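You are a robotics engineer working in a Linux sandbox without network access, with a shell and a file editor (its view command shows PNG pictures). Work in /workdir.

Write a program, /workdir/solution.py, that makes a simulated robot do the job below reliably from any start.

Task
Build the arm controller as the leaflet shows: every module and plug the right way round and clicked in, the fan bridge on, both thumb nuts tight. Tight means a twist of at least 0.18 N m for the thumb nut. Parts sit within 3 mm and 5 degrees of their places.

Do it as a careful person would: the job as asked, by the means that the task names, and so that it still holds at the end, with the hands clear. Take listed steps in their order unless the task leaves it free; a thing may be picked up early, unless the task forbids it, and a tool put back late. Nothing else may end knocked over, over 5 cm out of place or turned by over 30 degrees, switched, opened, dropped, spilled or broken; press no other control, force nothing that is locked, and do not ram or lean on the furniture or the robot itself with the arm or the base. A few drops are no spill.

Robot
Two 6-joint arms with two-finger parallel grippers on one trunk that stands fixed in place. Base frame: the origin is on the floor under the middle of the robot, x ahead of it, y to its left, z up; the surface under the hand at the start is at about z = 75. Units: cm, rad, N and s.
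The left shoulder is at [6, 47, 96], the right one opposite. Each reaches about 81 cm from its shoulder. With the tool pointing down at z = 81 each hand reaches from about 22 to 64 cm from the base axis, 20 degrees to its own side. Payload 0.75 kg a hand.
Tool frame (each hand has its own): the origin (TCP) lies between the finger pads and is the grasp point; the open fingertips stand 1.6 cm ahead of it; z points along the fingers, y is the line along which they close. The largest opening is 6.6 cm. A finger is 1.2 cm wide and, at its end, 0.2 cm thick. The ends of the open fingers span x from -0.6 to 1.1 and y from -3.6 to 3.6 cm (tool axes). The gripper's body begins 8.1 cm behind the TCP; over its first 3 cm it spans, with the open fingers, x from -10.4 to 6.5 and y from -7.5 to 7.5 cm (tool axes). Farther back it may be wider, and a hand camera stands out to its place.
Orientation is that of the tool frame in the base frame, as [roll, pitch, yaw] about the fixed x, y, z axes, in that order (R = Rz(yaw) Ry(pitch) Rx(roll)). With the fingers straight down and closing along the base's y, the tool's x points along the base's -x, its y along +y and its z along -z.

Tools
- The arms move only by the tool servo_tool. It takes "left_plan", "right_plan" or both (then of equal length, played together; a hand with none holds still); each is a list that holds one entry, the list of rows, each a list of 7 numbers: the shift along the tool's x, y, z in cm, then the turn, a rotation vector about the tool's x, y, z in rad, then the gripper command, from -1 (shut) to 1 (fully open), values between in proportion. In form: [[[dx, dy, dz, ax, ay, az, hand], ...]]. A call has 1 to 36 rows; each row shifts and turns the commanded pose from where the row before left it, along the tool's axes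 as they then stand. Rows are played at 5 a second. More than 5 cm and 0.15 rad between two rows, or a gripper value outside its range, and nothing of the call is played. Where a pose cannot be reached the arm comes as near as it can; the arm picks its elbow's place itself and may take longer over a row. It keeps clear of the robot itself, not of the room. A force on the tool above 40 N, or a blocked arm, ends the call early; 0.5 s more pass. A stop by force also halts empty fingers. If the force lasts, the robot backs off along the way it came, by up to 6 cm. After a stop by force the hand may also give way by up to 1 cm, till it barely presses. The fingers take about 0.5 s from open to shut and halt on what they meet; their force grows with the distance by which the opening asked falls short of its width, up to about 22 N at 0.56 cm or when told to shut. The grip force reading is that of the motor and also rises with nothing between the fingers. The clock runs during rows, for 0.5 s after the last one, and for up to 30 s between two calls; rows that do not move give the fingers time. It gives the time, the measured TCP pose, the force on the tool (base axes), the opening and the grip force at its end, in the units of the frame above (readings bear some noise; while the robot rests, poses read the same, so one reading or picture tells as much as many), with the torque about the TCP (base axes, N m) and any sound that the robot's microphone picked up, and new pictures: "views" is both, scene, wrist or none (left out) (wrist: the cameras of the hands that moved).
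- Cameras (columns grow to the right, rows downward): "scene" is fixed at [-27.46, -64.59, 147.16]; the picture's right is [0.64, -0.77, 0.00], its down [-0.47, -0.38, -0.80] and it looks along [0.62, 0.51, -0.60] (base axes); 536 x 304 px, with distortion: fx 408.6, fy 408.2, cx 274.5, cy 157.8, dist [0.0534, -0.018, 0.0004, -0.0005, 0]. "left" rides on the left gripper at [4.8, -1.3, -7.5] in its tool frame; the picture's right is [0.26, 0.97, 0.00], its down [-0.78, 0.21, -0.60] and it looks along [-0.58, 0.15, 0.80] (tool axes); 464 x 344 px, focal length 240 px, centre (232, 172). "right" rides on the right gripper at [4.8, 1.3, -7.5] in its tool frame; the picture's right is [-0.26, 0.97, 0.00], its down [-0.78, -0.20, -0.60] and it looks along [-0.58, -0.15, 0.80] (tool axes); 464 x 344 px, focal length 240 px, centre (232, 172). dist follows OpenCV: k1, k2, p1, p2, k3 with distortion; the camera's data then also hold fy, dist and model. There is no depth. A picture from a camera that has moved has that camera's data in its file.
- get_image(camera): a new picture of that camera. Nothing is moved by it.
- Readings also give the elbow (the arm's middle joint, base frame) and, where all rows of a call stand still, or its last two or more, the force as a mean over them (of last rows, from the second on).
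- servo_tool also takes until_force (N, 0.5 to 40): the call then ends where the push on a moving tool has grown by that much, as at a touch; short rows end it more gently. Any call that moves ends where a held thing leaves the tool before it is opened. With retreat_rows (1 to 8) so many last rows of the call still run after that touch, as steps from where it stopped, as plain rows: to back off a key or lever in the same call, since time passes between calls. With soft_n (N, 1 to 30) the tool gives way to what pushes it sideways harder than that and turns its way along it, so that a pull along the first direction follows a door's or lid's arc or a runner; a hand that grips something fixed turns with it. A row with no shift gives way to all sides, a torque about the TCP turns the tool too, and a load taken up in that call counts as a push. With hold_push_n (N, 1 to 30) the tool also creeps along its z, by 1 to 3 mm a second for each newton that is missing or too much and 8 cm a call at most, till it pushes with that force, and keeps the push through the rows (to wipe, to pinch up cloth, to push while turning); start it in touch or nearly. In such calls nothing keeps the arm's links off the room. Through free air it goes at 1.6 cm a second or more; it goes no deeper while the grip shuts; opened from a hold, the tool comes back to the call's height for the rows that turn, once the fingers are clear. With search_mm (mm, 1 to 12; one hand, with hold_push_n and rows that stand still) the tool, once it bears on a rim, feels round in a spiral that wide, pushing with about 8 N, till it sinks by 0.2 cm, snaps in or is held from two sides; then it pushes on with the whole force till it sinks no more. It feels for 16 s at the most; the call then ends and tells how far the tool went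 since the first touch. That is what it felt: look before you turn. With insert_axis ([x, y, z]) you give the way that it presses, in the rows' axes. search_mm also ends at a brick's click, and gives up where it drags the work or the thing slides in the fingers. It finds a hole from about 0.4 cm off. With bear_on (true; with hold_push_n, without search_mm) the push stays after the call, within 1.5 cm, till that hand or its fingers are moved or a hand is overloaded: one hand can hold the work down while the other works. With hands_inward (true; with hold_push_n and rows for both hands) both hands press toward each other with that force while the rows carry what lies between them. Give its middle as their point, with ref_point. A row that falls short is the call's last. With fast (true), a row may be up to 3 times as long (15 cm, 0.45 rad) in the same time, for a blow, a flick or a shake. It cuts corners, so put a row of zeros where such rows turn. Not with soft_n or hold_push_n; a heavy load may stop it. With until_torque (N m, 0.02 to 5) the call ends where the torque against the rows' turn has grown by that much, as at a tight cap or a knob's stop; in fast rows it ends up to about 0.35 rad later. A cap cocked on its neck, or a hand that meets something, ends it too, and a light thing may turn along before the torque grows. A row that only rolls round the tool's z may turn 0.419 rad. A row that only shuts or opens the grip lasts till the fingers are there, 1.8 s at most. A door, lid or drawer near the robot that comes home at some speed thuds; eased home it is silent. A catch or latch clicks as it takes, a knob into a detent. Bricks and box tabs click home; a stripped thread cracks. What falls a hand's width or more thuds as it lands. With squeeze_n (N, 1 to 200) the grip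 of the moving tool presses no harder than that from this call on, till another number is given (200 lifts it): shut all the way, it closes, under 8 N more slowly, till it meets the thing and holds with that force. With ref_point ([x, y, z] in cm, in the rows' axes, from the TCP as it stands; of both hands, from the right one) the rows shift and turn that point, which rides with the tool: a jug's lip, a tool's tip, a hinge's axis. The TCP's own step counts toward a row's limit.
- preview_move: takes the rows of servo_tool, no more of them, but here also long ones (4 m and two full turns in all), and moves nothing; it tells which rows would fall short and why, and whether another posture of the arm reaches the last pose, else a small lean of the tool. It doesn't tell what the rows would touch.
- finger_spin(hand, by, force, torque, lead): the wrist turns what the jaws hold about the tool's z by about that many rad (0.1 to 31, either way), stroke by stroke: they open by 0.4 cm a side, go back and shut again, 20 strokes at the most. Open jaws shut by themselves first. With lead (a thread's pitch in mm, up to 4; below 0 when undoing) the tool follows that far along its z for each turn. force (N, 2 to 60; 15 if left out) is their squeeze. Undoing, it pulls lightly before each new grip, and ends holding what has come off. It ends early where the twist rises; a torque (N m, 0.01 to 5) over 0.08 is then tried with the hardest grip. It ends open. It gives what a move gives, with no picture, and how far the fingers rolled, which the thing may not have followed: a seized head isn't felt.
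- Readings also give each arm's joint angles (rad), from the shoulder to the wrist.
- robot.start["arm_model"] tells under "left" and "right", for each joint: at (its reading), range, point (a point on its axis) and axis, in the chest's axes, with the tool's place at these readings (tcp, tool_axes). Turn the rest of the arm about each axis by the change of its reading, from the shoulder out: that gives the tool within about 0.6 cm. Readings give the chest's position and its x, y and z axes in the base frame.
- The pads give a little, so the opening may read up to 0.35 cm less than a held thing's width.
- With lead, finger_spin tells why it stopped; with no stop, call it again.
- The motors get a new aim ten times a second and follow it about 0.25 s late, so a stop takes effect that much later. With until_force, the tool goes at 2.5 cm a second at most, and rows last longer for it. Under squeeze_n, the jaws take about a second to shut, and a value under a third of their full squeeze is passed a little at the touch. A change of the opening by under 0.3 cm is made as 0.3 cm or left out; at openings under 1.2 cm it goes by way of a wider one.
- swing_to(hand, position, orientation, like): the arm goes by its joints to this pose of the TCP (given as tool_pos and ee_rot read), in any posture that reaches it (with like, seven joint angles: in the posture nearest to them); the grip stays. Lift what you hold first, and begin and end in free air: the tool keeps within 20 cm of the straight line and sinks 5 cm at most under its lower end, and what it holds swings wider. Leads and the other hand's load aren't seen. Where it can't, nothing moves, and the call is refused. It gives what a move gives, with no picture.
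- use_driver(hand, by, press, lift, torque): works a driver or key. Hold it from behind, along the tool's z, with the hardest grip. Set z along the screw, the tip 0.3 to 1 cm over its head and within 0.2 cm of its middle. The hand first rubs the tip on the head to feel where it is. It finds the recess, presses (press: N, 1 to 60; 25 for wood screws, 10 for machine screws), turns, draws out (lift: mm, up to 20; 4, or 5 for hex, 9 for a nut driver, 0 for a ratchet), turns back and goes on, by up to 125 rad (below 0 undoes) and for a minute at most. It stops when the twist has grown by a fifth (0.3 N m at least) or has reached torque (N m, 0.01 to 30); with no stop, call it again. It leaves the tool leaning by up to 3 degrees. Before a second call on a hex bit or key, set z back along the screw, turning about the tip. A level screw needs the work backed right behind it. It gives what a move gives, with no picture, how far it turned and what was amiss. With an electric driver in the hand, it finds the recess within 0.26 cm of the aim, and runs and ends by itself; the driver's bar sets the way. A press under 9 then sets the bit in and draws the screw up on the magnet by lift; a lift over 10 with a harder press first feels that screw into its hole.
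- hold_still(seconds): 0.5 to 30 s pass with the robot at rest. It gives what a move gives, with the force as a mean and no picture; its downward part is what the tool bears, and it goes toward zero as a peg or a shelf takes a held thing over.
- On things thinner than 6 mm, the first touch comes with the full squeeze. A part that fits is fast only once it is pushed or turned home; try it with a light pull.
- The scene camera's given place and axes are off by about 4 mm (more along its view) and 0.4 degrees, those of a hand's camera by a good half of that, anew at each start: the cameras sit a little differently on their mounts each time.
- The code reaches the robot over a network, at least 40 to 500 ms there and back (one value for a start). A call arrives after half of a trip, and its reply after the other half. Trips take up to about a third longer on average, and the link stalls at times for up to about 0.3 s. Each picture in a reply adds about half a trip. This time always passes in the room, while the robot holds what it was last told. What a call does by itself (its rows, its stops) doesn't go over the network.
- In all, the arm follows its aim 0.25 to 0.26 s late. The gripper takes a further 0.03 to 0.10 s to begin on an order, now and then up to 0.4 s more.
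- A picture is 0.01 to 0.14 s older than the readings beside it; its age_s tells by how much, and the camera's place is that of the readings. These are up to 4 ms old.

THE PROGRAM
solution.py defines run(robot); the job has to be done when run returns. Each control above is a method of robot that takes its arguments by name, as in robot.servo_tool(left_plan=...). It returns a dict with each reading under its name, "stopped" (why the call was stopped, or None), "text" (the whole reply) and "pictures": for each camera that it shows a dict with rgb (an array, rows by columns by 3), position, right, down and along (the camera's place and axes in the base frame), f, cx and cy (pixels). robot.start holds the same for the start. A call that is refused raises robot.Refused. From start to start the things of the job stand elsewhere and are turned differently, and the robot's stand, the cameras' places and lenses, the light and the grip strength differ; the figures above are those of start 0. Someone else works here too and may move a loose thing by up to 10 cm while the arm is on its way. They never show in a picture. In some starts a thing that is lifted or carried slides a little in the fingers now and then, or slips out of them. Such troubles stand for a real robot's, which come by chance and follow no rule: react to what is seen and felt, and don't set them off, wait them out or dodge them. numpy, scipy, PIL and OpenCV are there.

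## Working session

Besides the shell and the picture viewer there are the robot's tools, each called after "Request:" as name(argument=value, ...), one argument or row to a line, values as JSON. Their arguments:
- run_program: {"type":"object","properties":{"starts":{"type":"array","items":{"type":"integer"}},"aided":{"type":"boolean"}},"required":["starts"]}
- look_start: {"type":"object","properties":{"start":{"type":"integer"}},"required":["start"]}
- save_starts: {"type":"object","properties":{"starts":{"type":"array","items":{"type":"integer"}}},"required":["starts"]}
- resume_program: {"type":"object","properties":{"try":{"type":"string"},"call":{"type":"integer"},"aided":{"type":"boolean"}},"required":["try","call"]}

Start 0 reads:
time_s: 0.0
left_tool_pos: [39.37, 13.47, 96.86]
left_ee_rot: [3.129, -0.012, 3.136]
left_ft_force: [-0.2, 0.5, 0.0]
left_ft_torque: [-0.02, -0.01, 0.04]
left_width: 6.6
left_grasp_force: 0.1
left_joint angles: [0.787, 0.429, 0.0, 1.274, 0.0, 1.456, 0.782]
left_elbow: [18.61, 34.3, 120.8]
right_tool_pos: [33.44, -10.91, 99.87]
right_ee_rot: [-3.131, -0.012, -3.138]
right_ft_force: [-0.2, 0.8, 0.6]
right_ft_torque: [0.0, 0.03, 0.01]
right_width: 6.6
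right_grasp_force: 0.0
right_joint angles: [0.92, 0.346, 0.0, 1.306, 0.003, 1.508, 0.915]
right_elbow: [15.51, -34.5, 122.19]
chest position: [-0.01, -0.01, 95.99]
chest axes: [[1.0, -0.0002, 0.0], [0.0002, 1.0, 0.0], [0.0, 0.0, 1.0]]
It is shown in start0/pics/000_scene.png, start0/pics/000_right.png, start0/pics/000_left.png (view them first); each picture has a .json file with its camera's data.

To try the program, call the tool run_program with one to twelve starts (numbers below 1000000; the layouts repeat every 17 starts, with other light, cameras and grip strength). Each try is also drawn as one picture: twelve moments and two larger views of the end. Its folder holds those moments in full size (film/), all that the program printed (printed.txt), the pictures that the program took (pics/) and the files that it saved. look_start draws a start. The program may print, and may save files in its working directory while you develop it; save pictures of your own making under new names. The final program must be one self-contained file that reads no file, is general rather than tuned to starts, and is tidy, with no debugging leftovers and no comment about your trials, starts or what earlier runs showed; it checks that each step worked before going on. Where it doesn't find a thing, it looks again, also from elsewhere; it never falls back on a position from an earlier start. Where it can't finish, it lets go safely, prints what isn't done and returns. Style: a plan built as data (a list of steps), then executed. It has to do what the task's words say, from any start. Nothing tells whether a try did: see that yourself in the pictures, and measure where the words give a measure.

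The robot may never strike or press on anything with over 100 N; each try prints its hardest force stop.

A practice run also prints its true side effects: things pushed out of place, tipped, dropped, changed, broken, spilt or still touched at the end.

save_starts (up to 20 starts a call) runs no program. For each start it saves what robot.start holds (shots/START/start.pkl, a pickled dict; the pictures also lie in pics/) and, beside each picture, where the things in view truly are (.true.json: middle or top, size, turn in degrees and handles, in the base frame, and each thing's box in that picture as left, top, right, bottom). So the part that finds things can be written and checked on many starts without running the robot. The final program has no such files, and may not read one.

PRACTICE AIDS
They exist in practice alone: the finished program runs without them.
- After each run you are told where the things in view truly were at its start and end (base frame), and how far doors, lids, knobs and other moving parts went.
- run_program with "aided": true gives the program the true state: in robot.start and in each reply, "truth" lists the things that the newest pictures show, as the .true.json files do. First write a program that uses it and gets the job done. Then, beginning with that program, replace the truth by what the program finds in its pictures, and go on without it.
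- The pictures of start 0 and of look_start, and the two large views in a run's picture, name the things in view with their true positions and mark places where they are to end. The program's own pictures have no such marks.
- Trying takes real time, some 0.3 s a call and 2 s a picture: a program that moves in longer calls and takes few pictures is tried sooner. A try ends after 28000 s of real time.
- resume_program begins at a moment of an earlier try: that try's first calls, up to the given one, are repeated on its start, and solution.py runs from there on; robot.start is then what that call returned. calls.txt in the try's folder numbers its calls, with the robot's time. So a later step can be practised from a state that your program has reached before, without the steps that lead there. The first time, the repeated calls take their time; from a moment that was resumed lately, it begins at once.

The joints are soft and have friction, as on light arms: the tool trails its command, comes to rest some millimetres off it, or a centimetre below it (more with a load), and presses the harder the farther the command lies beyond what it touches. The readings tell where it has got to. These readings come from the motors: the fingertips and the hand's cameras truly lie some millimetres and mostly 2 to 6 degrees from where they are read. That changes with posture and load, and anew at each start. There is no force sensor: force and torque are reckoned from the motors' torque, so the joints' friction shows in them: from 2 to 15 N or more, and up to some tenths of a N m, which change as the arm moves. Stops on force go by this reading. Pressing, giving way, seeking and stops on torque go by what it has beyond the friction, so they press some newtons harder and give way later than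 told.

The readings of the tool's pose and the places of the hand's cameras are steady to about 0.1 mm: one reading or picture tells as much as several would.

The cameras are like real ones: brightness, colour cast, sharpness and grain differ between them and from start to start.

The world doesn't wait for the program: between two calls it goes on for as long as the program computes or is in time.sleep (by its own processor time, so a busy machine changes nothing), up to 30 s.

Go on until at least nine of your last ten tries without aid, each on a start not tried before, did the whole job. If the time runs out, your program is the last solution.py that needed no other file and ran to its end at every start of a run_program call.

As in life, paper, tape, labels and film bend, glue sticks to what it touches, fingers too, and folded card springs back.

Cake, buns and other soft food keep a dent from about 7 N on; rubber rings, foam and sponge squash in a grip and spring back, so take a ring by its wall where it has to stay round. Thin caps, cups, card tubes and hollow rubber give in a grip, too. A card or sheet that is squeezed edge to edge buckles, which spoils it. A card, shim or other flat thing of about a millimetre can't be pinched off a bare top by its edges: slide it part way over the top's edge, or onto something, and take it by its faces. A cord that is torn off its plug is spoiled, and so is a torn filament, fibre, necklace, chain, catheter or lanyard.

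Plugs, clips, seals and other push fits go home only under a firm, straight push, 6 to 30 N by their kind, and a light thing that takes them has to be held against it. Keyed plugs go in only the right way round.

```bash
cd /workdir; ls -laR . | head -50; cat start0/pics/*.json; nproc; free -g; python3 -V; python3 -c "import cv2, scipy, numpy; print(cv2.__version__, scipy.__version__, numpy.__version__)"; pip list 2>/dev/null
```

```text
.:
total 16
drwxr-xr-x  4 agent agent 4096 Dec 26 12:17 .
drwxr-xr-x 22 root  root  4096 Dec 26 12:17 ..
drwxr-xr-x  2 agent agent 4096 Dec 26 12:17 pics
drwxr-xr-x  3 agent agent 4096 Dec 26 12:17 start0

./pics:
total 8
drwxr-xr-x 2 agent agent 4096 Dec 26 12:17 .
drwxr-xr-x 4 agent agent 4096 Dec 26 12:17 ..

./start0:
total 12
drwxr-xr-x 3 agent agent 4096 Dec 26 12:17 .
drwxr-xr-x 4 agent agent 4096 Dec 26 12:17 ..
drwxr-xr-x 2 agent agent 4096 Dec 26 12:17 pics

./start0/pics:
total 800
drwxr-xr-x 2 agent agent   4096 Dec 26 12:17 .
drwxr-xr-x 3 agent agent   4096 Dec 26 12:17 ..
-rw-r--r-- 1 agent agent    194 Jan  1  1970 000_left.json
-rw-r--r-- 1 agent agent 267912 Jan  1  1970 000_left.png
-rw-r--r-- 1 agent agent    195 Jan  1  1970 000_right.json
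-rw-r--r-- 1 agent agent 258762 Jan  1  1970 000_right.png
-rw-r--r-- 1 agent agent    274 Jan  1  1970 000_scene.json
-rw-r--r-- 1 agent agent 265200 Jan  1  1970 000_scene.png
{"position": [34.68, 12.2, 104.42], "right": [-0.2496, 0.9683, 0.0141], "down": [0.784, 0.1935, 0.5899], "along": [0.5684, 0.1582, -0.8074], "f": 239.7, "cx": 232.0, "cy": 172.0, "age_s": 0.036}{"position": [28.75, -9.57, 107.4], "right": [0.2537, 0.9672, -0.0144], "down": [0.783, -0.1966, 0.5901], "along": [0.5679, -0.161, -0.8073], "f": 239.7, "cx": 232.0, "cy": 172.0, "age_s": 0.031}{"position": [-27.46, -64.59, 147.16], "right": [0.6355, -0.7721, 0.0], "down": [-0.4655, -0.3831, -0.7979], "along": [0.616, 0.5071, -0.6029], "f": 408.6, "cx": 274.5, "cy": 157.8, "fy": 408.2, "dist": [0.0534, -0.018, 0.0004, -0.0005, 0], "model": "radial", "age_s": 0.08}2
               total        used        free      shared  buff/cache   available
Mem:               3           0           3           0           0           3
Swap:              0           0           0
Python 3.13.15
4.12.0 1.16.1 2.3.5
```

View /workdir/start0/pics/000_scene.png

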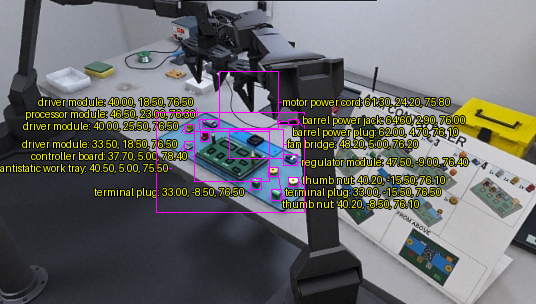

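View /workdir/start0/pics/000_right.png

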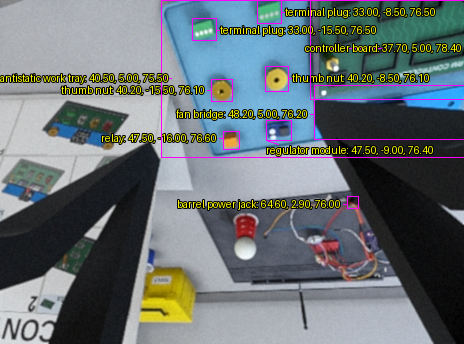

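View /workdir/start0/pics/000_left.png

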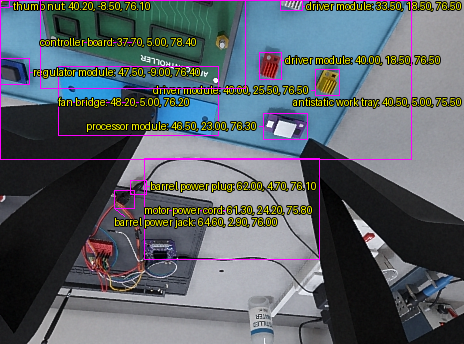

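Request:
save_starts(
  starts=[0,1,2,3,4,5,6,7,8,9,10,11,12,13,14,15,16],
)

```text
shots/0: start.pkl, pics/000_scene.true.json, pics/000_right.true.json, pics/000_left.true.json
shots/1: start.pkl, pics/000_scene.true.json, pics/000_right.true.json, pics/000_left.true.json
shots/2: start.pkl, pics/000_scene.true.json, pics/000_right.true.json, pics/000_left.true.json
shots/3: start.pkl, pics/000_scene.true.json, pics/000_right.true.json, pics/000_left.true.json
shots/4: start.pkl, pics/000_scene.true.json, pics/000_right.true.json, pics/000_left.true.json
shots/5: start.pkl, pics/000_scene.true.json, pics/000_right.true.json, pics/000_left.true.json
shots/6: start.pkl, pics/000_scene.true.json, pics/000_right.true.json, pics/000_left.true.json
shots/7: start.pkl, pics/000_scene.true.json, pics/000_right.true.json, pics/000_left.true.json
shots/8: start.pkl, pics/000_scene.true.json, pics/000_right.true.json, pics/000_left.true.json
shots/9: start.pkl, pics/000_scene.true.json, pics/000_right.true.json, pics/000_left.true.json
shots/10: start.pkl, pics/000_scene.true.json, pics/000_right.true.json, pics/000_left.true.json
shots/11: start.pkl, pics/000_scene.true.json, pics/000_right.true.json, pics/000_left.true.json
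shots/12: start.pkl, pics/000_scene.true.json, pics/000_right.true.json, pics/000_left.true.json
shots/13: start.pkl, pics/000_scene.true.json, pics/000_right.true.json, pics/000_left.true.json
shots/14: start.pkl, pics/000_scene.true.json, pics/000_right.true.json, pics/000_left.true.json
shots/15: start.pkl, pics/000_scene.true.json, pics/000_right.true.json, pics/000_left.true.json
shots/16: start.pkl, pics/000_scene.true.json, pics/000_right.true.json, pics/000_left.true.json
```

```bash
cd /workdir; ls -R shots/0; for c in scene left right; do echo $c; cat shots/0/pics/000_$c.true.json; echo; done; python3 -c "
import pickle
s=pickle.load(open('shots/0/start.pkl','rb'))
for k,v in s.items():
    if k=='pictures':
        for c,p in v.items(): print(c,{a:(b if a!='rgb' else b.shape) for a,b in p.items()})
    else: print(k,':',v)
"
```

```text
shots/0:
pics
start.pkl

shots/0/pics:
000_left.json
000_left.png
000_left.true.json
000_right.json
000_right.png
000_right.true.json
000_scene.json
000_scene.png
000_scene.true.json
scene
{"time_s": 0.0, "things": [{"name": "fan bridge", "centre": [48.2, 5.0, 76.2], "size": [18.0, 4.4, 1.6], "yaw": -90.0, "tilt": 0, "foot_top_z": [75.4, 77.0], "box": [229, 129, 283, 158]}, {"name": "processor module", "centre": [46.5, 23.0, 76.3], "size": [5.2, 2.4, 1.9], "yaw": -90.0, "tilt": 0, "foot_top_z": [75.4, 77.3], "box": [202, 119, 218, 128]}, {"name": "regulator module", "centre": [47.5, -9.0, 76.4], "size": [3.4, 2.2, 1.9], "yaw": -90.0, "tilt": 0, "foot_top_z": [75.4, 77.3], "box": [283, 154, 297, 165]}, {"name": "relay", "centre": [47.5, -16.0, 76.6], "size": [2.0, 1.6, 2.4], "yaw": -90.0, "tilt": 0, "foot_top_z": [75.4, 77.8]}, {"name": "driver module", "centre": [40.0, 18.5, 76.5], "size": [1.8, 2.2, 2.2], "yaw": -90.0, "tilt":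 0, "foot_top_z": [75.4, 77.6], "box": [200, 132, 209, 141]}, {"name": "driver module", "centre": [40.0, 25.5, 76.5], "size": [1.8, 2.2, 2.2], "yaw": -90.0, "tilt": 0, "foot_top_z": [75.4, 77.6], "box": [185, 124, 194, 133]}, {"name": "driver module", "centre": [33.5, 18.5, 76.5], "size": [1.8, 2.2, 2.2], "yaw": -90.0, "tilt": 0, "foot_top_z": [75.4, 77.6], "box": [184, 141, 194, 150]}, {"name": "terminal plug", "centre": [33.0, -8.5, 76.5], "size": [2.2, 1.4, 2.2], "yaw": -90.0, "tilt": 0, "foot_top_z": [75.4, 77.6], "box": [251, 178, 261, 189]}, {"name": "terminal plug", "centre": [33.0, -15.5, 76.5], "size": [2.2, 1.4, 2.2], "yaw": -90.0, "tilt": 0, "foot_top_z": [75.4, 77.6], "box": [271, 189, 281, 200]}, {"name": "thumb nut", "centre": [40.2, -8.5, 76.1], "size": [2.6, 2.6, 1.4], "yaw": -90.0, "tilt": 0, "foot_top_z": [75.4, 76.8], "box": [268, 167, 278, 176]}, {"name": "thumb nut", "centre": [40.2, -15.5, 76.1], "size": [2.6, 2.6, 1.4], "yaw": -90.0, "tilt": 0, "foot_top_z": [75.4, 76.8], "box": [288, 177, 298, 186]}, {"name": "controller board", "centre": [37.7, 5.0, 78.4], "size": [18.4, 12.0, 6.0], "yaw": -90.0, "tilt": 0, "foot_top_z": [75.4, 81.4], "box": [194, 131, 269, 181]}, {"name": "antistatic work tray", "centre": [40.5, 5.0, 75.5], "size": [50.0, 21.0, 1.0], "yaw": -90.0, "tilt": 0, "foot_top_z": [75.0, 76.0], "box": [156, 112, 304, 212]}, {"name": "barrel power plug", "centre": [62.0, 4.7, 76.1], "size": [1.0, 1.0, 4.2], "yaw": -124.0, "tilt": 88, "foot_top_z": [75.5, 76.7], "box": [277, 121, 288, 124]}, {"name": "motor power cord", "centre": [61.3, 24.2, 75.8], "corners": [[69.7, 41.8, 80.3], [69.7, 41.8, 80.3], [56.1, 9.3, 75.2], [60.1, 6.0, 76.2]], "top_z": 80.3, "box": [219, 71, 278, 128]}, {"name": "barrel power jack", "centre": [64.6, 2.9, 76.0],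 "size": [1.4, 1.2, 3.7], "yaw": -124.0, "tilt": 88, "foot_top_z": [75.3, 76.7], "box": [288, 119, 298, 124]}]}
left
{"time_s": 0.0, "things": [{"name": "fan bridge", "centre": [48.2, 5.0, 76.2], "size": [18.0, 4.4, 1.6], "yaw": -90.0, "tilt": 0, "foot_top_z": [75.4, 77.0], "box": [58, 66, 218, 135]}, {"name": "processor module", "centre": [46.5, 23.0, 76.3], "size": [5.2, 2.4, 1.9], "yaw": -90.0, "tilt": 0, "foot_top_z": [75.4, 77.3], "box": [263, 113, 307, 139]}, {"name": "regulator module", "centre": [47.5, -9.0, 76.4], "size": [3.4, 2.2, 1.9], "yaw": -90.0, "tilt": 0, "foot_top_z": [75.4, 77.3], "box": [0, 58, 29, 84]}, {"name": "relay", "centre": [47.5, -16.0, 76.6], "size": [2.0, 1.6, 2.4], "yaw": -90.0, "tilt": 0, "foot_top_z": [75.4, 77.8]}, {"name": "driver module", "centre": [40.0, 18.5, 76.5], "size": [1.8, 2.2, 2.2], "yaw": -90.0, "tilt": 0, "foot_top_z": [75.4, 77.6], "box": [259, 52, 281, 79]}, {"name": "driver module", "centre": [40.0, 25.5, 76.5], "size": [1.8, 2.2, 2.2], "yaw": -90.0, "tilt": 0, "foot_top_z": [75.4, 77.6], "box": [315, 69, 339, 95]}, {"name": "driver module", "centre": [33.5, 18.5, 76.5], "size": [1.8, 2.2, 2.2], "yaw": -90.0, "tilt": 0, "foot_top_z": [75.4, 77.6], "box": [280, 0, 302, 10]}, {"name": "terminal plug", "centre": [33.0, -8.5, 76.5], "size": [2.2, 1.4, 2.2], "yaw": -90.0, "tilt": 0, "foot_top_z": [75.4, 77.6]}, {"name": "terminal plug", "centre": [33.0, -15.5, 76.5], "size": [2.2, 1.4, 2.2], "yaw": -90.0, "tilt": 0, "foot_top_z": [75.4, 77.6]}, {"name": "thumb nut", "centre": [40.2, -8.5, 76.1], "size": [2.6, 2.6, 1.4], "yaw": -90.0, "tilt": 0, "foot_top_z": [75.4, 76.8], "box": [0, 0, 9, 7]}, {"name": "thumb nut", "centre": [40.2, -15.5, 76.1], "size": [2.6, 2.6, 1.4], "yaw": -90.0, "tilt": 0, "foot_top_z": [75.4, 76.8]}, {"name":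 "controller board", "centre": [37.7, 5.0, 78.4], "size": [18.4, 12.0, 6.0], "yaw": -90.0, "tilt": 0, "foot_top_z": [75.4, 81.4], "box": [40, 0, 245, 88]}, {"name": "antistatic work tray", "centre": [40.5, 5.0, 75.5], "size": [50.0, 21.0, 1.0], "yaw": -90.0, "tilt": 0, "foot_top_z": [75.0, 76.0], "box": [0, 0, 411, 159]}, {"name": "barrel power plug", "centre": [62.0, 4.7, 76.1], "size": [1.0, 1.0, 4.2], "yaw": -124.0, "tilt": 88, "foot_top_z": [75.5, 76.7], "box": [130, 180, 146, 194]}, {"name": "motor power cord", "centre": [61.3, 24.2, 75.8], "corners": [[69.7, 41.8, 80.3], [69.7, 41.8, 80.3], [56.1, 9.3, 75.2], [60.1, 6.0, 76.2]], "top_z": 80.3, "box": [144, 158, 319, 259]}, {"name": "barrel power jack", "centre": [64.6, 2.9, 76.0], "size": [1.4, 1.2, 3.7], "yaw": -124.0, "tilt": 88, "foot_top_z": [75.3, 76.7], "box": [114, 190, 134, 208]}]}
right
{"time_s": 0.0, "things": [{"name": "fan bridge", "centre": [48.2, 5.0, 76.2], "size": [18.0, 4.4, 1.6], "yaw": -90.0, "tilt": 0, "foot_top_z": [75.4, 77.0], "box": [314, 85, 464, 139]}, {"name": "processor module", "centre": [46.5, 23.0, 76.3], "size": [5.2, 2.4, 1.9], "yaw": -90.0, "tilt": 0, "foot_top_z": [75.4, 77.3]}, {"name": "regulator module", "centre": [47.5, -9.0, 76.4], "size": [3.4, 2.2, 1.9], "yaw": -90.0, "tilt": 0, "foot_top_z": [75.4, 77.3], "box": [266, 120, 291, 140]}, {"name": "relay", "centre": [47.5, -16.0, 76.6], "size": [2.0, 1.6, 2.4], "yaw": -90.0, "tilt": 0, "foot_top_z": [75.4, 77.8], "box": [223, 131, 239, 149]}, {"name": "driver module", "centre": [40.0, 18.5, 76.5], "size": [1.8, 2.2, 2.2], "yaw": -90.0, "tilt": 0, "foot_top_z": [75.4, 77.6]}, {"name": "driver module", "centre": [40.0, 25.5, 76.5], "size": [1.8, 2.2, 2.2], "yaw": -90.0, "tilt": 0, "foot_top_z": [75.4, 77.6]}, {"name": "driver module",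 "centre": [33.5, 18.5, 76.5], "size": [1.8, 2.2, 2.2], "yaw": -90.0, "tilt": 0, "foot_top_z": [75.4, 77.6]}, {"name": "terminal plug", "centre": [33.0, -8.5, 76.5], "size": [2.2, 1.4, 2.2], "yaw": -90.0, "tilt": 0, "foot_top_z": [75.4, 77.6], "box": [257, 0, 281, 23]}, {"name": "terminal plug", "centre": [33.0, -15.5, 76.5], "size": [2.2, 1.4, 2.2], "yaw": -90.0, "tilt": 0, "foot_top_z": [75.4, 77.6], "box": [192, 18, 216, 40]}, {"name": "thumb nut", "centre": [40.2, -8.5, 76.1], "size": [2.6, 2.6, 1.4], "yaw": -90.0, "tilt": 0, "foot_top_z": [75.4, 76.8], "box": [265, 66, 288, 91]}, {"name": "thumb nut", "centre": [40.2, -15.5, 76.1], "size": [2.6, 2.6, 1.4], "yaw": -90.0, "tilt": 0, "foot_top_z": [75.4, 76.8], "box": [211, 79, 232, 101]}, {"name": "controller board", "centre": [37.7, 5.0, 78.4], "size": [18.4, 12.0, 6.0], "yaw": -90.0, "tilt": 0, "foot_top_z": [75.4, 81.4], "box": [310, 0, 464, 99]}, {"name": "antistatic work tray", "centre": [40.5, 5.0, 75.5], "size": [50.0, 21.0, 1.0], "yaw": -90.0, "tilt": 0, "foot_top_z": [75.0, 76.0], "box": [161, 0, 464, 157]}, {"name": "barrel power plug", "centre": [62.0, 4.7, 76.1], "size": [1.0, 1.0, 4.2], "yaw": -124.0, "tilt": 88, "foot_top_z": [75.5, 76.7]}, {"name": "motor power cord", "centre": [61.3, 24.2, 75.8], "corners": [[69.7, 41.8, 80.3], [69.7, 41.8, 80.3], [56.1, 9.3, 75.2], [60.1, 6.0, 76.2]], "top_z": 80.3}, {"name": "barrel power jack", "centre": [64.6, 2.9, 76.0], "size": [1.4, 1.2, 3.7], "yaw": -124.0, "tilt": 88, "foot_top_z": [75.3, 76.7], "box": [347, 196, 358, 208]}]}
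stopped : None
text : time_s: 0.0
left_tool_pos: [39.37, 13.47, 96.86]
left_ee_rot: [3.129, -0.012, 3.136]
left_ft_force: [-0.2, 0.5, 0.0]
left_ft_torque: [-0.02, -0.01, 0.04]
left_width: 6.6
left_grasp_force: 0.1
left_joint angles: [0.787, 0.429, 0.0, 1.274, 0.0, 1.456, 0.782]
left_elbow: [18.61, 34.3, 120.8]
right_tool_pos: [33.44, -10.91, 99.87]
right_ee_rot: [-3.131, -0.012, -3.138]
right_ft_force: [-0.2, 0.8, 0.6]
right_ft_torque: [0.0, 0.03, 0.01]
right_width: 6.6
right_grasp_force: 0.0
right_joint angles: [0.92, 0.346, 0.0, 1.306, 0.003, 1.508, 0.915]
right_elbow: [15.51, -34.5, 122.19]
chest position: [-0.01, -0.01, 95.99]
chest axes: [[1.0, -0.0002, 0.0], [0.0002, 1.0, 0.0], [0.0, 0.0, 1.0]]
time_s : 0.0
left_tool_pos : [39.37, 13.47, 96.86]
left_ee_rot : [3.129, -0.012, 3.136]
left_ft_force : [-0.2, 0.5, 0.0]
left_ft_torque : [-0.02, -0.01, 0.04]
left_width : 6.6
left_grasp_force : 0.1
left_joint angles : [0.787, 0.429, 0.0, 1.274, 0.0, 1.456, 0.782]
left_elbow : [18.61, 34.3, 120.8]
right_tool_pos : [33.44, -10.91, 99.87]
right_ee_rot : [-3.131, -0.012, -3.138]
right_ft_force : [-0.2, 0.8, 0.6]
right_ft_torque : [0.0, 0.03, 0.01]
right_width : 6.6
right_grasp_force : 0.0
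right_joint angles : [0.92, 0.346, 0.0, 1.306, 0.003, 1.508, 0.915]
right_elbow : [15.51, -34.5, 122.19]
chest position : [-0.01, -0.01, 95.99]
chest axes : [[1.0, -0.0002, 0.0], [0.0002, 1.0, 0.0], [0.0, 0.0, 1.0]]
scene {'position': array([-27.46, -64.59, 147.16]), 'right': array([ 0.6355, -0.7721,  0.    ]), 'down': array([-0.4655, -0.3831, -0.7979]), 'along': array([ 0.616 ,  0.5071, -0.6029]), 'f': 408.6, 'cx': 274.5, 'cy': 157.8, 'fy': 408.2, 'dist': array([ 0.0534, -0.018 ,  0.0004, -0.0005,  0.    ]), 'model': 'radial', 'age_s': 0.08, 'rgb': (304, 536, 3)}
right {'position': array([ 28.75,  -9.57, 107.4 ]), 'right': array([ 0.2537,  0.9672, -0.0144]), 'down': array([ 0.783 , -0.1966,  0.5901]), 'along': array([ 0.5679, -0.161 , -0.8073]), 'f': 239.7, 'cx': 232.0, 'cy': 172.0, 'age_s': 0.031, 'rgb': (344, 464, 3)}
left {'position': array([ 34.68,  12.2 , 104.42]), 'right': array([-0.2496,  0.9683,  0.0141]), 'down': array([0.784 , 0.1935, 0.5899]), 'along': array([ 0.5684,  0.1582, -0.8074]), 'f': 239.7, 'cx': 232.0, 'cy': 172.0, 'age_s': 0.036, 'rgb': (344, 464, 3)}
arm_model : {'left': {'at': [0.78714, 0.42953, 0.0, 1.27409, 0.00035, 1.45526, 0.78191], 'range': [[-3.05433, 3.05433], [-1.81514, 1.22173], [0.0, 0.0], [0.03491, 3.10669], [-3.05433, 3.05433], [-1.8326, 2.19911], [-3.05433, 3.05433]], 'point': [[6.0, 47.0, -4.8], [6.0, 47.0, 0.0], [6.0, 47.0, 0.0], [18.64, 34.31, 24.79], [32.63, 20.27, 22.14], [39.63, 13.25, 20.82], [39.5, 13.38, 10.35]], 'axis': [[0.0, 0.0, -1.0], [0.7084, 0.7058, 0.0], [0.0, 0.0, 0.0], [0.7084, 0.7058, 0.0], [-0.6996, 0.7021, 0.1325], [0.7083, 0.7059, -0.0003], [0.0125, -0.0121, 0.9999]], 'slides': [False, False, False, False, False, False, False], 'tcp': [39.39, 13.49, 0.85], 'tool_axes': [[-0.9999, 0.0044, 0.0117], [0.0046, 0.9999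, 0.012], [-0.0117, 0.0121, -0.9999]]}, 'right': {'at': [0.91961, 0.34523, 0.0, 1.30533, 0.00297, 1.50762, 0.91438], 'range': [[-3.05433, 3.05433], [-1.81514, 1.22173], [0.0, 0.0], [0.03491, 3.10669], [-3.05433, 3.05433], [-1.8326, 2.19911], [-3.05433, 3.05433]], 'point': [[6.0, -47.0, -4.8], [6.0, -47.0, 0.0], [6.0, -47.0, 0.0], [15.55, -34.47, 26.21], [27.63, -18.61, 24.62], [33.68, -10.68, 23.82], [33.55, -10.8, 13.35]], 'axis': [[0.0, 0.0, 1.0], [-0.7954, 0.6061, 0.0], [0.0, 0.0, 0.0], [-0.7954, 0.6061, 0.0], [0.6042, 0.7929, -0.0797], [-0.7952, 0.6063, 0.003], [-0.0124, -0.0113, -0.9999]], 'slides': [False, False, False, False, False, False, False], 'tcp': [33.44, -10.91, 3.85], 'tool_axes': [[-0.9999, -0.0041, 0.0117], [-0.0043, 0.9999, -0.0113], [-0.0116, -0.0113, -0.9999]]}}
```

```bash
cd /workdir; mkdir -p v; cat > up.py <<'E'
import sys,cv2
# up.py in out scale [x0 y0 x1 y1]
im=cv2.imread(sys.argv[1]); s=float(sys.argv[3])
if len(sys.argv)>4:
    x0,y0,x1,y1=map(int,sys.argv[4:8]); im=im[y0:y1,x0:x1]
cv2.imwrite(sys.argv[2],cv2.resize(im,None,fx=s,fy=s,interpolation=cv2.INTER_CUBIC))
E
python3 up.py shots/0/pics/000_scene.png v/a.png 3;python3 up.py shots/0/pics/000_left.png v/b.png 3;python3 up.py shots/0/pics/000_right.png v/c.png 3
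python3 - <<'E'
import json,glob
for s in range(17):
    th={}
    for c in ['scene','left','right']:
        t=json.load(open(f'shots/{s}/pics/000_{c}.true.json'))['things']
        for x in t: th[(x['name'],tuple(x['centre']))]=x
    print(s)
    for k,x in th.items(): print('   ',k,x.get('size'),x.get('yaw'))
E
```

```text
0
    ('fan bridge', (48.2, 5.0, 76.2)) [18.0, 4.4, 1.6] -90.0
    ('processor module', (46.5, 23.0, 76.3)) [5.2, 2.4, 1.9] -90.0
    ('regulator module', (47.5, -9.0, 76.4)) [3.4, 2.2, 1.9] -90.0
    ('relay', (47.5, -16.0, 76.6)) [2.0, 1.6, 2.4] -90.0
    ('driver module', (40.0, 18.5, 76.5)) [1.8, 2.2, 2.2] -90.0
    ('driver module', (40.0, 25.5, 76.5)) [1.8, 2.2, 2.2] -90.0
    ('driver module', (33.5, 18.5, 76.5)) [1.8, 2.2, 2.2] -90.0
    ('terminal plug', (33.0, -8.5, 76.5)) [2.2, 1.4, 2.2] -90.0
    ('terminal plug', (33.0, -15.5, 76.5)) [2.2, 1.4, 2.2] -90.0
    ('thumb nut', (40.2, -8.5, 76.1)) [2.6, 2.6, 1.4] -90.0
    ('thumb nut', (40.2, -15.5, 76.1)) [2.6, 2.6, 1.4] -90.0
    ('controller board', (37.7, 5.0, 78.4)) [18.4, 12.0, 6.0] -90.0
    ('antistatic work tray', (40.5, 5.0, 75.5)) [50.0, 21.0, 1.0] -90.0
    ('barrel power plug', (62.0, 4.7, 76.1)) [1.0, 1.0, 4.2] -124.0
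    ('motor power cord', (61.3, 24.2, 75.8)) None None
    ('barrel power jack', (64.6, 2.9, 76.0)) [1.4, 1.2, 3.7] -124.0
1
    ('fan bridge', (53.2, 10.0, 76.2)) [18.0, 4.4, 1.6] -90.0
    ('processor module', (51.5, 28.0, 76.3)) [5.2, 2.4, 1.9] -90.0
    ('regulator module', (52.5, -4.0, 76.4)) [3.4, 2.2, 1.9] -90.0
    ('relay', (52.5, -11.0, 76.6)) [2.0, 1.6, 2.4] -90.0
    ('driver module', (45.0, 23.5, 76.5)) [1.8, 2.2, 2.2] -90.0
    ('driver module', (45.0, 30.5, 76.5)) [1.8, 2.2, 2.2] -90.0
    ('driver module', (38.5, 23.5, 76.5)) [1.8, 2.2, 2.2] -90.0
    ('terminal plug', (38.0, -3.5, 76.5)) [2.2, 1.4, 2.2] -90.0
    ('terminal plug', (38.0, -10.5, 76.5)) [2.2, 1.4, 2.2] -90.0
    ('thumb nut', (45.2, -3.5, 76.1)) [2.6, 2.6, 1.4] -90.0
    ('thumb nut', (45.2, -10.5, 76.1)) [2.6, 2.6, 1.4] -90.0
    ('controller board', (42.7, 10.0, 78.4)) [18.4, 12.0, 6.0] -90.0
    ('antistatic work tray', (45.5, 10.0, 75.5)) [50.0, 21.0, 1.0] -90.0
    ('motor power cord', (66.3, 29.2, 75.8)) None None
    ('barrel power plug', (67.0, 9.7, 76.1)) [1.0, 1.0, 4.2] -124.0
    ('barrel power jack', (69.6, 7.9, 76.0)) [1.4, 1.2, 3.7] -124.0
2
    ('fan bridge', (48.2, 5.0, 76.2)) [18.0, 4.4, 1.6] -90.0
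    ('processor module', (46.5, 23.0, 76.3)) [5.2, 2.4, 1.9] -90.0
    ('regulator module', (47.5, -9.0, 76.4)) [3.4, 2.2, 1.9] -90.0
    ('relay', (47.5, -16.0, 76.6)) [2.0, 1.6, 2.4] -90.0
    ('driver module', (40.0, 18.5, 76.5)) [1.8, 2.2, 2.2] -90.0
    ('driver module', (40.0, 25.5, 76.5)) [1.8, 2.2, 2.2] -90.0
    ('driver module', (33.5, 18.5, 76.5)) [1.8, 2.2, 2.2] -90.0
    ('terminal plug', (33.0, -8.5, 76.5)) [2.2, 1.4, 2.2] -90.0
    ('terminal plug', (33.0, -15.5, 76.5)) [2.2, 1.4, 2.2] -90.0
    ('thumb nut', (40.2, -8.5, 76.1)) [2.6, 2.6, 1.4] -90.0
    ('thumb nut', (40.2, -15.5, 76.1)) [2.6, 2.6, 1.4] -90.0
    ('controller board', (37.7, 5.0, 78.4)) [18.4, 12.0, 6.0] -90.0
    ('antistatic work tray', (40.5, 5.0, 75.5)) [50.0, 21.0, 1.0] -90.0
    ('controller leaflet', (42.1, -44.3, 88.3)) [42.0, 19.3, 26.5] -101.0
    ('table tennis ball', (68.7, -18.0, 81.6)) [4.0, 4.0, 4.0] -90.0
    ('barrel power plug', (62.0, 4.7, 76.1)) [1.0, 1.0, 4.2] -124.0
3
    ('fan bridge', (43.2, 5.0, 76.2)) [18.0, 4.4, 1.6] -90.0
    ('processor module', (41.5, 23.0, 76.3)) [5.2, 2.4, 1.9] -90.0
    ('regulator module', (42.5, -9.0, 76.4)) [3.4, 2.2, 1.9] -90.0
    ('relay', (42.5, -16.0, 76.6)) [2.0, 1.6, 2.4] -90.0
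    ('driver module', (35.0, 18.5, 76.5)) [1.8, 2.2, 2.2] -90.0
    ('driver module', (35.0, 25.5, 76.5)) [1.8, 2.2, 2.2] -90.0
    ('driver module', (28.5, 18.5, 76.5)) [1.8, 2.2, 2.2] -90.0
    ('terminal plug', (28.0, -8.5, 76.5)) [2.2, 1.4, 2.2] -90.0
    ('terminal plug', (28.0, -15.5, 76.5)) [2.2, 1.4, 2.2] -90.0
    ('thumb nut', (35.2, -8.5, 76.1)) [2.6, 2.6, 1.4] -90.0
    ('thumb nut', (35.2, -15.5, 76.1)) [2.6, 2.6, 1.4] -90.0
    ('controller leaflet', (43.9, -44.9, 88.3)) [42.0, 19.3, 26.5] -99.0
    ('controller board', (32.7, 5.0, 78.4)) [18.4, 12.0, 6.0] -90.0
    ('table tennis ball', (63.7, -18.0, 81.6)) [4.0, 4.0, 4.0] -90.0
    ('antistatic work tray', (35.5, 5.0, 75.5)) [50.0, 21.0, 1.0] -90.0
    ('small plastic cup', (63.7, -18.0, 77.4)) [5.0, 5.0, 4.5] -90.0
4
    ('fan bridge', (53.2, 10.0, 76.2)) [18.0, 4.4, 1.6] -90.0
    ('processor module', (51.5, 28.0, 76.3)) [5.2, 2.4, 1.9] -90.0
    ('regulator module', (52.5, -4.0, 76.4)) [3.4, 2.2, 1.9] -90.0
    ('relay', (52.5, -11.0, 76.6)) [2.0, 1.6, 2.4] -90.0
    ('driver module', (45.0, 23.5, 76.5)) [1.8, 2.2, 2.2] -90.0
    ('driver module', (45.0, 30.5, 76.5)) [1.8, 2.2, 2.2] -90.0
    ('driver module', (38.5, 23.5, 76.5)) [1.8, 2.2, 2.2] -90.0
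    ('terminal plug', (38.0, -3.5, 76.5)) [2.2, 1.4, 2.2] -90.0
    ('terminal plug', (38.0, -10.5, 76.5)) [2.2, 1.4, 2.2] -90.0
    ('thumb nut', (45.2, -3.5, 76.1)) [2.6, 2.6, 1.4] -90.0
    ('thumb nut', (45.2, -10.5, 76.1)) [2.6, 2.6, 1.4] -90.0
    ('controller board', (42.7, 10.0, 78.4)) [18.4, 12.0, 6.0] -90.0
    ('antistatic work tray', (45.5, 10.0, 75.5)) [50.0, 21.0, 1.0] -90.0
    ('motor power cord', (66.3, 29.2, 75.8)) None None
    ('barrel power plug', (67.0, 9.7, 76.1)) [1.0, 1.0, 4.2] -124.0
    ('controller leaflet', (50.2, -40.6, 88.3)) [42.0, 19.3, 26.5] -97.0
5
    ('fan bridge', (38.2, 10.0, 76.2)) [18.0, 4.4, 1.6] -90.0
    ('processor module', (36.5, 28.0, 76.3)) [5.2, 2.4, 1.9] -90.0
    ('regulator module', (37.5, -4.0, 76.4)) [3.4, 2.2, 1.9] -90.0
    ('relay', (37.5, -11.0, 76.6)) [2.0, 1.6, 2.4] -90.0
    ('driver module', (30.0, 23.5, 76.5)) [1.8, 2.2, 2.2] -90.0
    ('driver module', (30.0, 30.5, 76.5)) [1.8, 2.2, 2.2] -90.0
    ('driver module', (23.5, 23.5, 76.5)) [1.8, 2.2, 2.2] -90.0
    ('terminal plug', (23.0, -3.5, 76.5)) [2.2, 1.4, 2.2] -90.0
    ('terminal plug', (23.0, -10.5, 76.5)) [2.2, 1.4, 2.2] -90.0
    ('thumb nut', (30.2, -3.5, 76.1)) [2.6, 2.6, 1.4] -90.0
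    ('thumb nut', (30.2, -10.5, 76.1)) [2.6, 2.6, 1.4] -90.0
    ('controller board', (27.7, 10.0, 78.4)) [18.4, 12.0, 6.0] -90.0
    ('antistatic work tray', (30.5, 10.0, 75.5)) [50.0, 21.0, 1.0] -90.0
    ('table tennis ball', (58.7, -13.0, 81.6)) [4.0, 4.0, 4.0] -90.0
    ('taped wire joint', (54.1, 4.6, 75.5)) [4.0, 1.7, 0.7] -104.0
    ('small plastic cup', (58.7, -13.0, 77.4)) [5.0, 5.0, 4.5] -90.0
6
    ('fan bridge', (43.2, 20.0, 76.2)) [18.0, 4.4, 1.6] -90.0
    ('processor module', (41.5, 38.0, 76.3)) [5.2, 2.4, 1.9] -90.0
    ('regulator module', (42.5, 6.0, 76.4)) [3.4, 2.2, 1.9] -90.0
    ('relay', (42.5, -1.0, 76.6)) [2.0, 1.6, 2.4] -90.0
    ('driver module', (35.0, 33.5, 76.5)) [1.8, 2.2, 2.2] -90.0
    ('driver module', (35.0, 40.5, 76.5)) [1.8, 2.2, 2.2] -90.0
    ('driver module', (28.5, 33.5, 76.5)) [1.8, 2.2, 2.2] -90.0
    ('terminal plug', (28.0, 6.5, 76.5)) [2.2, 1.4, 2.2] -90.0
    ('terminal plug', (28.0, -0.5, 76.5)) [2.2, 1.4, 2.2] -90.0
    ('thumb nut', (35.2, 6.5, 76.1)) [2.6, 2.6, 1.4] -90.0
    ('thumb nut', (35.2, -0.5, 76.1)) [2.6, 2.6, 1.4] -90.0
    ('controller board', (32.7, 20.0, 78.4)) [18.4, 12.0, 6.0] -90.0
    ('antistatic work tray', (35.5, 20.0, 75.5)) [50.0, 21.0, 1.0] -90.0
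    ('controller leaflet', (39.5, -29.5, 88.3)) [42.0, 19.3, 26.5] -101.0
    ('motor power cord', (56.3, 39.2, 75.8)) None None
    ('table tennis ball', (63.7, -3.0, 81.6)) [4.0, 4.0, 4.0] -90.0
7
    ('fan bridge', (43.2, 15.0, 76.2)) [18.0, 4.4, 1.6] -90.0
    ('processor module', (41.5, 33.0, 76.3)) [5.2, 2.4, 1.9] -90.0
    ('regulator module', (42.5, 1.0, 76.4)) [3.4, 2.2, 1.9] -90.0
    ('relay', (42.5, -6.0, 76.6)) [2.0, 1.6, 2.4] -90.0
    ('driver module', (35.0, 28.5, 76.5)) [1.8, 2.2, 2.2] -90.0
    ('driver module', (35.0, 35.5, 76.5)) [1.8, 2.2, 2.2] -90.0
    ('driver module', (28.5, 28.5, 76.5)) [1.8, 2.2, 2.2] -90.0
    ('terminal plug', (28.0, 1.5, 76.5)) [2.2, 1.4, 2.2] -90.0
    ('terminal plug', (28.0, -5.5, 76.5)) [2.2, 1.4, 2.2] -90.0
    ('thumb nut', (35.2, 1.5, 76.1)) [2.6, 2.6, 1.4] -90.0
    ('thumb nut', (35.2, -5.5, 76.1)) [2.6, 2.6, 1.4] -90.0
    ('controller board', (32.7, 15.0, 78.4)) [18.4, 12.0, 6.0] -90.0
    ('antistatic work tray', (35.5, 15.0, 75.5)) [50.0, 21.0, 1.0] -90.0
    ('controller leaflet', (43.4, -34.2, 88.3)) [42.0, 19.3, 26.5] -102.0
    ('table tennis ball', (63.7, -8.0, 81.6)) [4.0, 4.0, 4.0] -90.0
    ('small plastic cup', (63.7, -8.0, 77.4)) [5.0, 5.0, 4.5] -90.0
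8
    ('fan bridge', (48.2, 10.0, 76.2)) [18.0, 4.4, 1.6] -90.0
    ('processor module', (46.5, 28.0, 76.3)) [5.2, 2.4, 1.9] -90.0
    ('regulator module', (47.5, -4.0, 76.4)) [3.4, 2.2, 1.9] -90.0
    ('relay', (47.5, -11.0, 76.6)) [2.0, 1.6, 2.4] -90.0
    ('driver module', (40.0, 23.5, 76.5)) [1.8, 2.2, 2.2] -90.0
    ('driver module', (40.0, 30.5, 76.5)) [1.8, 2.2, 2.2] -90.0
    ('driver module', (33.5, 23.5, 76.5)) [1.8, 2.2, 2.2] -90.0
    ('terminal plug', (33.0, -3.5, 76.5)) [2.2, 1.4, 2.2] -90.0
    ('terminal plug', (33.0, -10.5, 76.5)) [2.2, 1.4, 2.2] -90.0
    ('thumb nut', (40.2, -3.5, 76.1)) [2.6, 2.6, 1.4] -90.0
    ('thumb nut', (40.2, -10.5, 76.1)) [2.6, 2.6, 1.4] -90.0
    ('controller board', (37.7, 10.0, 78.4)) [18.4, 12.0, 6.0] -90.0
    ('antistatic work tray', (40.5, 10.0, 75.5)) [50.0, 21.0, 1.0] -90.0
    ('controller leaflet', (45.5, -40.5, 88.3)) [42.0, 19.3, 26.5] -97.0
9
    ('fan bridge', (43.2, 10.0, 76.2)) [18.0, 4.4, 1.6] -90.0
    ('processor module', (41.5, 28.0, 76.3)) [5.2, 2.4, 1.9] -90.0
    ('regulator module', (42.5, -4.0, 76.4)) [3.4, 2.2, 1.9] -90.0
    ('relay', (42.5, -11.0, 76.6)) [2.0, 1.6, 2.4] -90.0
    ('driver module', (35.0, 23.5, 76.5)) [1.8, 2.2, 2.2] -90.0
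    ('driver module', (35.0, 30.5, 76.5)) [1.8, 2.2, 2.2] -90.0
    ('driver module', (28.5, 23.5, 76.5)) [1.8, 2.2, 2.2] -90.0
    ('terminal plug', (28.0, -3.5, 76.5)) [2.2, 1.4, 2.2] -90.0
    ('terminal plug', (28.0, -10.5, 76.5)) [2.2, 1.4, 2.2] -90.0
    ('thumb nut', (35.2, -3.5, 76.1)) [2.6, 2.6, 1.4] -90.0
    ('thumb nut', (35.2, -10.5, 76.1)) [2.6, 2.6, 1.4] -90.0
    ('controller board', (32.7, 10.0, 78.4)) [18.4, 12.0, 6.0] -90.0
    ('antistatic work tray', (35.5, 10.0, 75.5)) [50.0, 21.0, 1.0] -90.0
    ('table tennis ball', (63.7, -13.0, 81.6)) [4.0, 4.0, 4.0] -90.0
    ('controller leaflet', (43.4, -39.2, 88.3)) [42.0, 19.3, 26.5] -102.0
    ('motor power cord', (56.3, 29.2, 75.8)) None None
10
    ('fan bridge', (43.2, 20.0, 76.2)) [18.0, 4.4, 1.6] -90.0
    ('processor module', (41.5, 38.0, 76.3)) [5.2, 2.4, 1.9] -90.0
    ('regulator module', (42.5, 6.0, 76.4)) [3.4, 2.2, 1.9] -90.0
    ('relay', (42.5, -1.0, 76.6)) [2.0, 1.6, 2.4] -90.0
    ('driver module', (35.0, 33.5, 76.5)) [1.8, 2.2, 2.2] -90.0
    ('driver module', (35.0, 40.5, 76.5)) [1.8, 2.2, 2.2] -90.0
    ('thumb nut', (35.2, 6.5, 76.1)) [2.6, 2.6, 1.4] -90.0
    ('thumb nut', (35.2, -0.5, 76.1)) [2.6, 2.6, 1.4] -90.0
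    ('controller board', (32.7, 20.0, 78.4)) [18.4, 12.0, 6.0] -90.0
    ('antistatic work tray', (35.5, 20.0, 75.5)) [50.0, 21.0, 1.0] -90.0
    ('controller leaflet', (43.5, -29.2, 88.3)) [42.0, 19.3, 26.5] -102.0
    ('motor power cord', (56.3, 39.2, 75.8)) None None
    ('table tennis ball', (63.7, -3.0, 81.6)) [4.0, 4.0, 4.0] -90.0
    ('small plastic cup', (63.7, -3.0, 77.4)) [5.0, 5.0, 4.5] -90.0
    ('yellow link wire', (63.1, 5.6, 75.5)) None None
    ('white return wire', (63.8, 7.8, 75.4)) None None
11
    ('fan bridge', (48.2, 10.0, 76.2)) [18.0, 4.4, 1.6] -90.0
    ('processor module', (46.5, 28.0, 76.3)) [5.2, 2.4, 1.9] -90.0
    ('regulator module', (47.5, -4.0, 76.4)) [3.4, 2.2, 1.9] -90.0
    ('relay', (47.5, -11.0, 76.6)) [2.0, 1.6, 2.4] -90.0
    ('driver module', (40.0, 23.5, 76.5)) [1.8, 2.2, 2.2] -90.0
    ('driver module', (40.0, 30.5, 76.5)) [1.8, 2.2, 2.2] -90.0
    ('driver module', (33.5, 23.5, 76.5)) [1.8, 2.2, 2.2] -90.0
    ('terminal plug', (33.0, -3.5, 76.5)) [2.2, 1.4, 2.2] -90.0
    ('terminal plug', (33.0, -10.5, 76.5)) [2.2, 1.4, 2.2] -90.0
    ('thumb nut', (40.2, -3.5, 76.1)) [2.6, 2.6, 1.4] -90.0
    ('thumb nut', (40.2, -10.5, 76.1)) [2.6, 2.6, 1.4] -90.0
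    ('controller board', (37.7, 10.0, 78.4)) [18.4, 12.0, 6.0] -90.0
    ('antistatic work tray', (40.5, 10.0, 75.5)) [50.0, 21.0, 1.0] -90.0
    ('motor power cord', (61.3, 29.2, 75.8)) None None
    ('controller leaflet', (48.5, -39.2, 88.3)) [42.0, 19.3, 26.5] -102.0
    ('barrel power plug', (62.0, 9.7, 76.1)) [1.0, 1.0, 4.2] -124.0
12
    ('fan bridge', (53.2, 5.0, 76.2)) [18.0, 4.4, 1.6] -90.0
    ('processor module', (51.5, 23.0, 76.3)) [5.2, 2.4, 1.9] -90.0
    ('regulator module', (52.5, -9.0, 76.4)) [3.4, 2.2, 1.9] -90.0
    ('relay', (52.5, -16.0, 76.6)) [2.0, 1.6, 2.4] -90.0
    ('driver module', (45.0, 18.5, 76.5)) [1.8, 2.2, 2.2] -90.0
    ('driver module', (45.0, 25.5, 76.5)) [1.8, 2.2, 2.2] -90.0
    ('driver module', (38.5, 18.5, 76.5)) [1.8, 2.2, 2.2] -90.0
    ('terminal plug', (38.0, -8.5, 76.5)) [2.2, 1.4, 2.2] -90.0
    ('terminal plug', (38.0, -15.5, 76.5)) [2.2, 1.4, 2.2] -90.0
    ('thumb nut', (45.2, -8.5, 76.1)) [2.6, 2.6, 1.4] -90.0
    ('thumb nut', (45.2, -15.5, 76.1)) [2.6, 2.6, 1.4] -90.0
    ('controller board', (42.7, 5.0, 78.4)) [18.4, 12.0, 6.0] -90.0
    ('antistatic work tray', (45.5, 5.0, 75.5)) [50.0, 21.0, 1.0] -90.0
    ('motor power cord', (66.3, 24.2, 75.8)) None None
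    ('barrel power plug', (67.0, 4.7, 76.1)) [1.0, 1.0, 4.2] -124.0
    ('barrel power jack', (69.6, 2.9, 76.0)) [1.4, 1.2, 3.7] -124.0
13
    ('fan bridge', (43.2, 10.0, 76.2)) [18.0, 4.4, 1.6] -90.0
    ('processor module', (41.5, 28.0, 76.3)) [5.2, 2.4, 1.9] -90.0
    ('regulator module', (42.5, -4.0, 76.4)) [3.4, 2.2, 1.9] -90.0
    ('relay', (42.5, -11.0, 76.6)) [2.0, 1.6, 2.4] -90.0
    ('driver module', (35.0, 23.5, 76.5)) [1.8, 2.2, 2.2] -90.0
    ('driver module', (35.0, 30.5, 76.5)) [1.8, 2.2, 2.2] -90.0
    ('driver module', (28.5, 23.5, 76.5)) [1.8, 2.2, 2.2] -90.0
    ('terminal plug', (28.0, -3.5, 76.5)) [2.2, 1.4, 2.2] -90.0
    ('terminal plug', (28.0, -10.5, 76.5)) [2.2, 1.4, 2.2] -90.0
    ('thumb nut', (35.2, -3.5, 76.1)) [2.6, 2.6, 1.4] -90.0
    ('thumb nut', (35.2, -10.5, 76.1)) [2.6, 2.6, 1.4] -90.0
    ('controller board', (32.7, 10.0, 78.4)) [18.4, 12.0, 6.0] -90.0
    ('antistatic work tray', (35.5, 10.0, 75.5)) [50.0, 21.0, 1.0] -90.0
    ('motor power cord', (56.3, 29.2, 75.8)) None None
    ('barrel power plug', (57.0, 9.7, 76.1)) [1.0, 1.0, 4.2] -124.0
    ('table tennis ball', (63.7, -13.0, 81.6)) [4.0, 4.0, 4.0] -90.0
14
    ('fan bridge', (43.2, 20.0, 76.2)) [18.0, 4.4, 1.6] -90.0
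    ('processor module', (41.5, 38.0, 76.3)) [5.2, 2.4, 1.9] -90.0
    ('regulator module', (42.5, 6.0, 76.4)) [3.4, 2.2, 1.9] -90.0
    ('relay', (42.5, -1.0, 76.6)) [2.0, 1.6, 2.4] -90.0
    ('driver module', (35.0, 33.5, 76.5)) [1.8, 2.2, 2.2] -90.0
    ('driver module', (35.0, 40.5, 76.5)) [1.8, 2.2, 2.2] -90.0
    ('driver module', (28.5, 33.5, 76.5)) [1.8, 2.2, 2.2] -90.0
    ('terminal plug', (28.0, 6.5, 76.5)) [2.2, 1.4, 2.2] -90.0
    ('terminal plug', (28.0, -0.5, 76.5)) [2.2, 1.4, 2.2] -90.0
    ('thumb nut', (35.2, 6.5, 76.1)) [2.6, 2.6, 1.4] -90.0
    ('thumb nut', (35.2, -0.5, 76.1)) [2.6, 2.6, 1.4] -90.0
    ('controller board', (32.7, 20.0, 78.4)) [18.4, 12.0, 6.0] -90.0
    ('antistatic work tray', (35.5, 20.0, 75.5)) [50.0, 21.0, 1.0] -90.0
    ('table tennis ball', (63.7, -3.0, 81.6)) [4.0, 4.0, 4.0] -90.0
    ('motor power cord', (56.3, 39.2, 75.8)) None None
    ('controller leaflet', (43.4, -29.2, 88.3)) [42.0, 19.3, 26.5] -102.0
15
    ('fan bridge', (48.2, 10.0, 76.2)) [18.0, 4.4, 1.6] -90.0
    ('processor module', (46.5, 28.0, 76.3)) [5.2, 2.4, 1.9] -90.0
    ('regulator module', (47.5, -4.0, 76.4)) [3.4, 2.2, 1.9] -90.0
    ('relay', (47.5, -11.0, 76.6)) [2.0, 1.6, 2.4] -90.0
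    ('driver module', (40.0, 23.5, 76.5)) [1.8, 2.2, 2.2] -90.0
    ('driver module', (40.0, 30.5, 76.5)) [1.8, 2.2, 2.2] -90.0
    ('driver module', (33.5, 23.5, 76.5)) [1.8, 2.2, 2.2] -90.0
    ('terminal plug', (33.0, -3.5, 76.5)) [2.2, 1.4, 2.2] -90.0
    ('terminal plug', (33.0, -10.5, 76.5)) [2.2, 1.4, 2.2] -90.0
    ('thumb nut', (40.2, -3.5, 76.1)) [2.6, 2.6, 1.4] -90.0
    ('thumb nut', (40.2, -10.5, 76.1)) [2.6, 2.6, 1.4] -90.0
    ('controller board', (37.7, 10.0, 78.4)) [18.4, 12.0, 6.0] -90.0
    ('antistatic work tray', (40.5, 10.0, 75.5)) [50.0, 21.0, 1.0] -90.0
    ('motor power cord', (61.3, 29.2, 75.8)) None None
    ('controller leaflet', (48.4, -39.2, 88.3)) [42.0, 19.3, 26.5] -102.0
    ('barrel power plug', (62.0, 9.7, 76.1)) [1.0, 1.0, 4.2] -124.0
16
    ('fan bridge', (53.2, 5.0, 76.2)) [18.0, 4.4, 1.6] -90.0
    ('processor module', (51.5, 23.0, 76.3)) [5.2, 2.4, 1.9] -90.0
    ('regulator module', (52.5, -9.0, 76.4)) [3.4, 2.2, 1.9] -90.0
    ('relay', (52.5, -16.0, 76.6)) [2.0, 1.6, 2.4] -90.0
    ('driver module', (45.0, 18.5, 76.5)) [1.8, 2.2, 2.2] -90.0
    ('driver module', (45.0, 25.5, 76.5)) [1.8, 2.2, 2.2] -90.0
    ('driver module', (38.5, 18.5, 76.5)) [1.8, 2.2, 2.2] -90.0
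    ('terminal plug', (38.0, -8.5, 76.5)) [2.2, 1.4, 2.2] -90.0
    ('terminal plug', (38.0, -15.5, 76.5)) [2.2, 1.4, 2.2] -90.0
    ('thumb nut', (45.2, -8.5, 76.1)) [2.6, 2.6, 1.4] -90.0
    ('thumb nut', (45.2, -15.5, 76.1)) [2.6, 2.6, 1.4] -90.0
    ('controller board', (42.7, 5.0, 78.4)) [18.4, 12.0, 6.0] -90.0
    ('antistatic work tray', (45.5, 5.0, 75.5)) [50.0, 21.0, 1.0] -90.0
    ('controller leaflet', (53.4, -44.2, 88.3)) [42.0, 19.3, 26.5] -102.0
```

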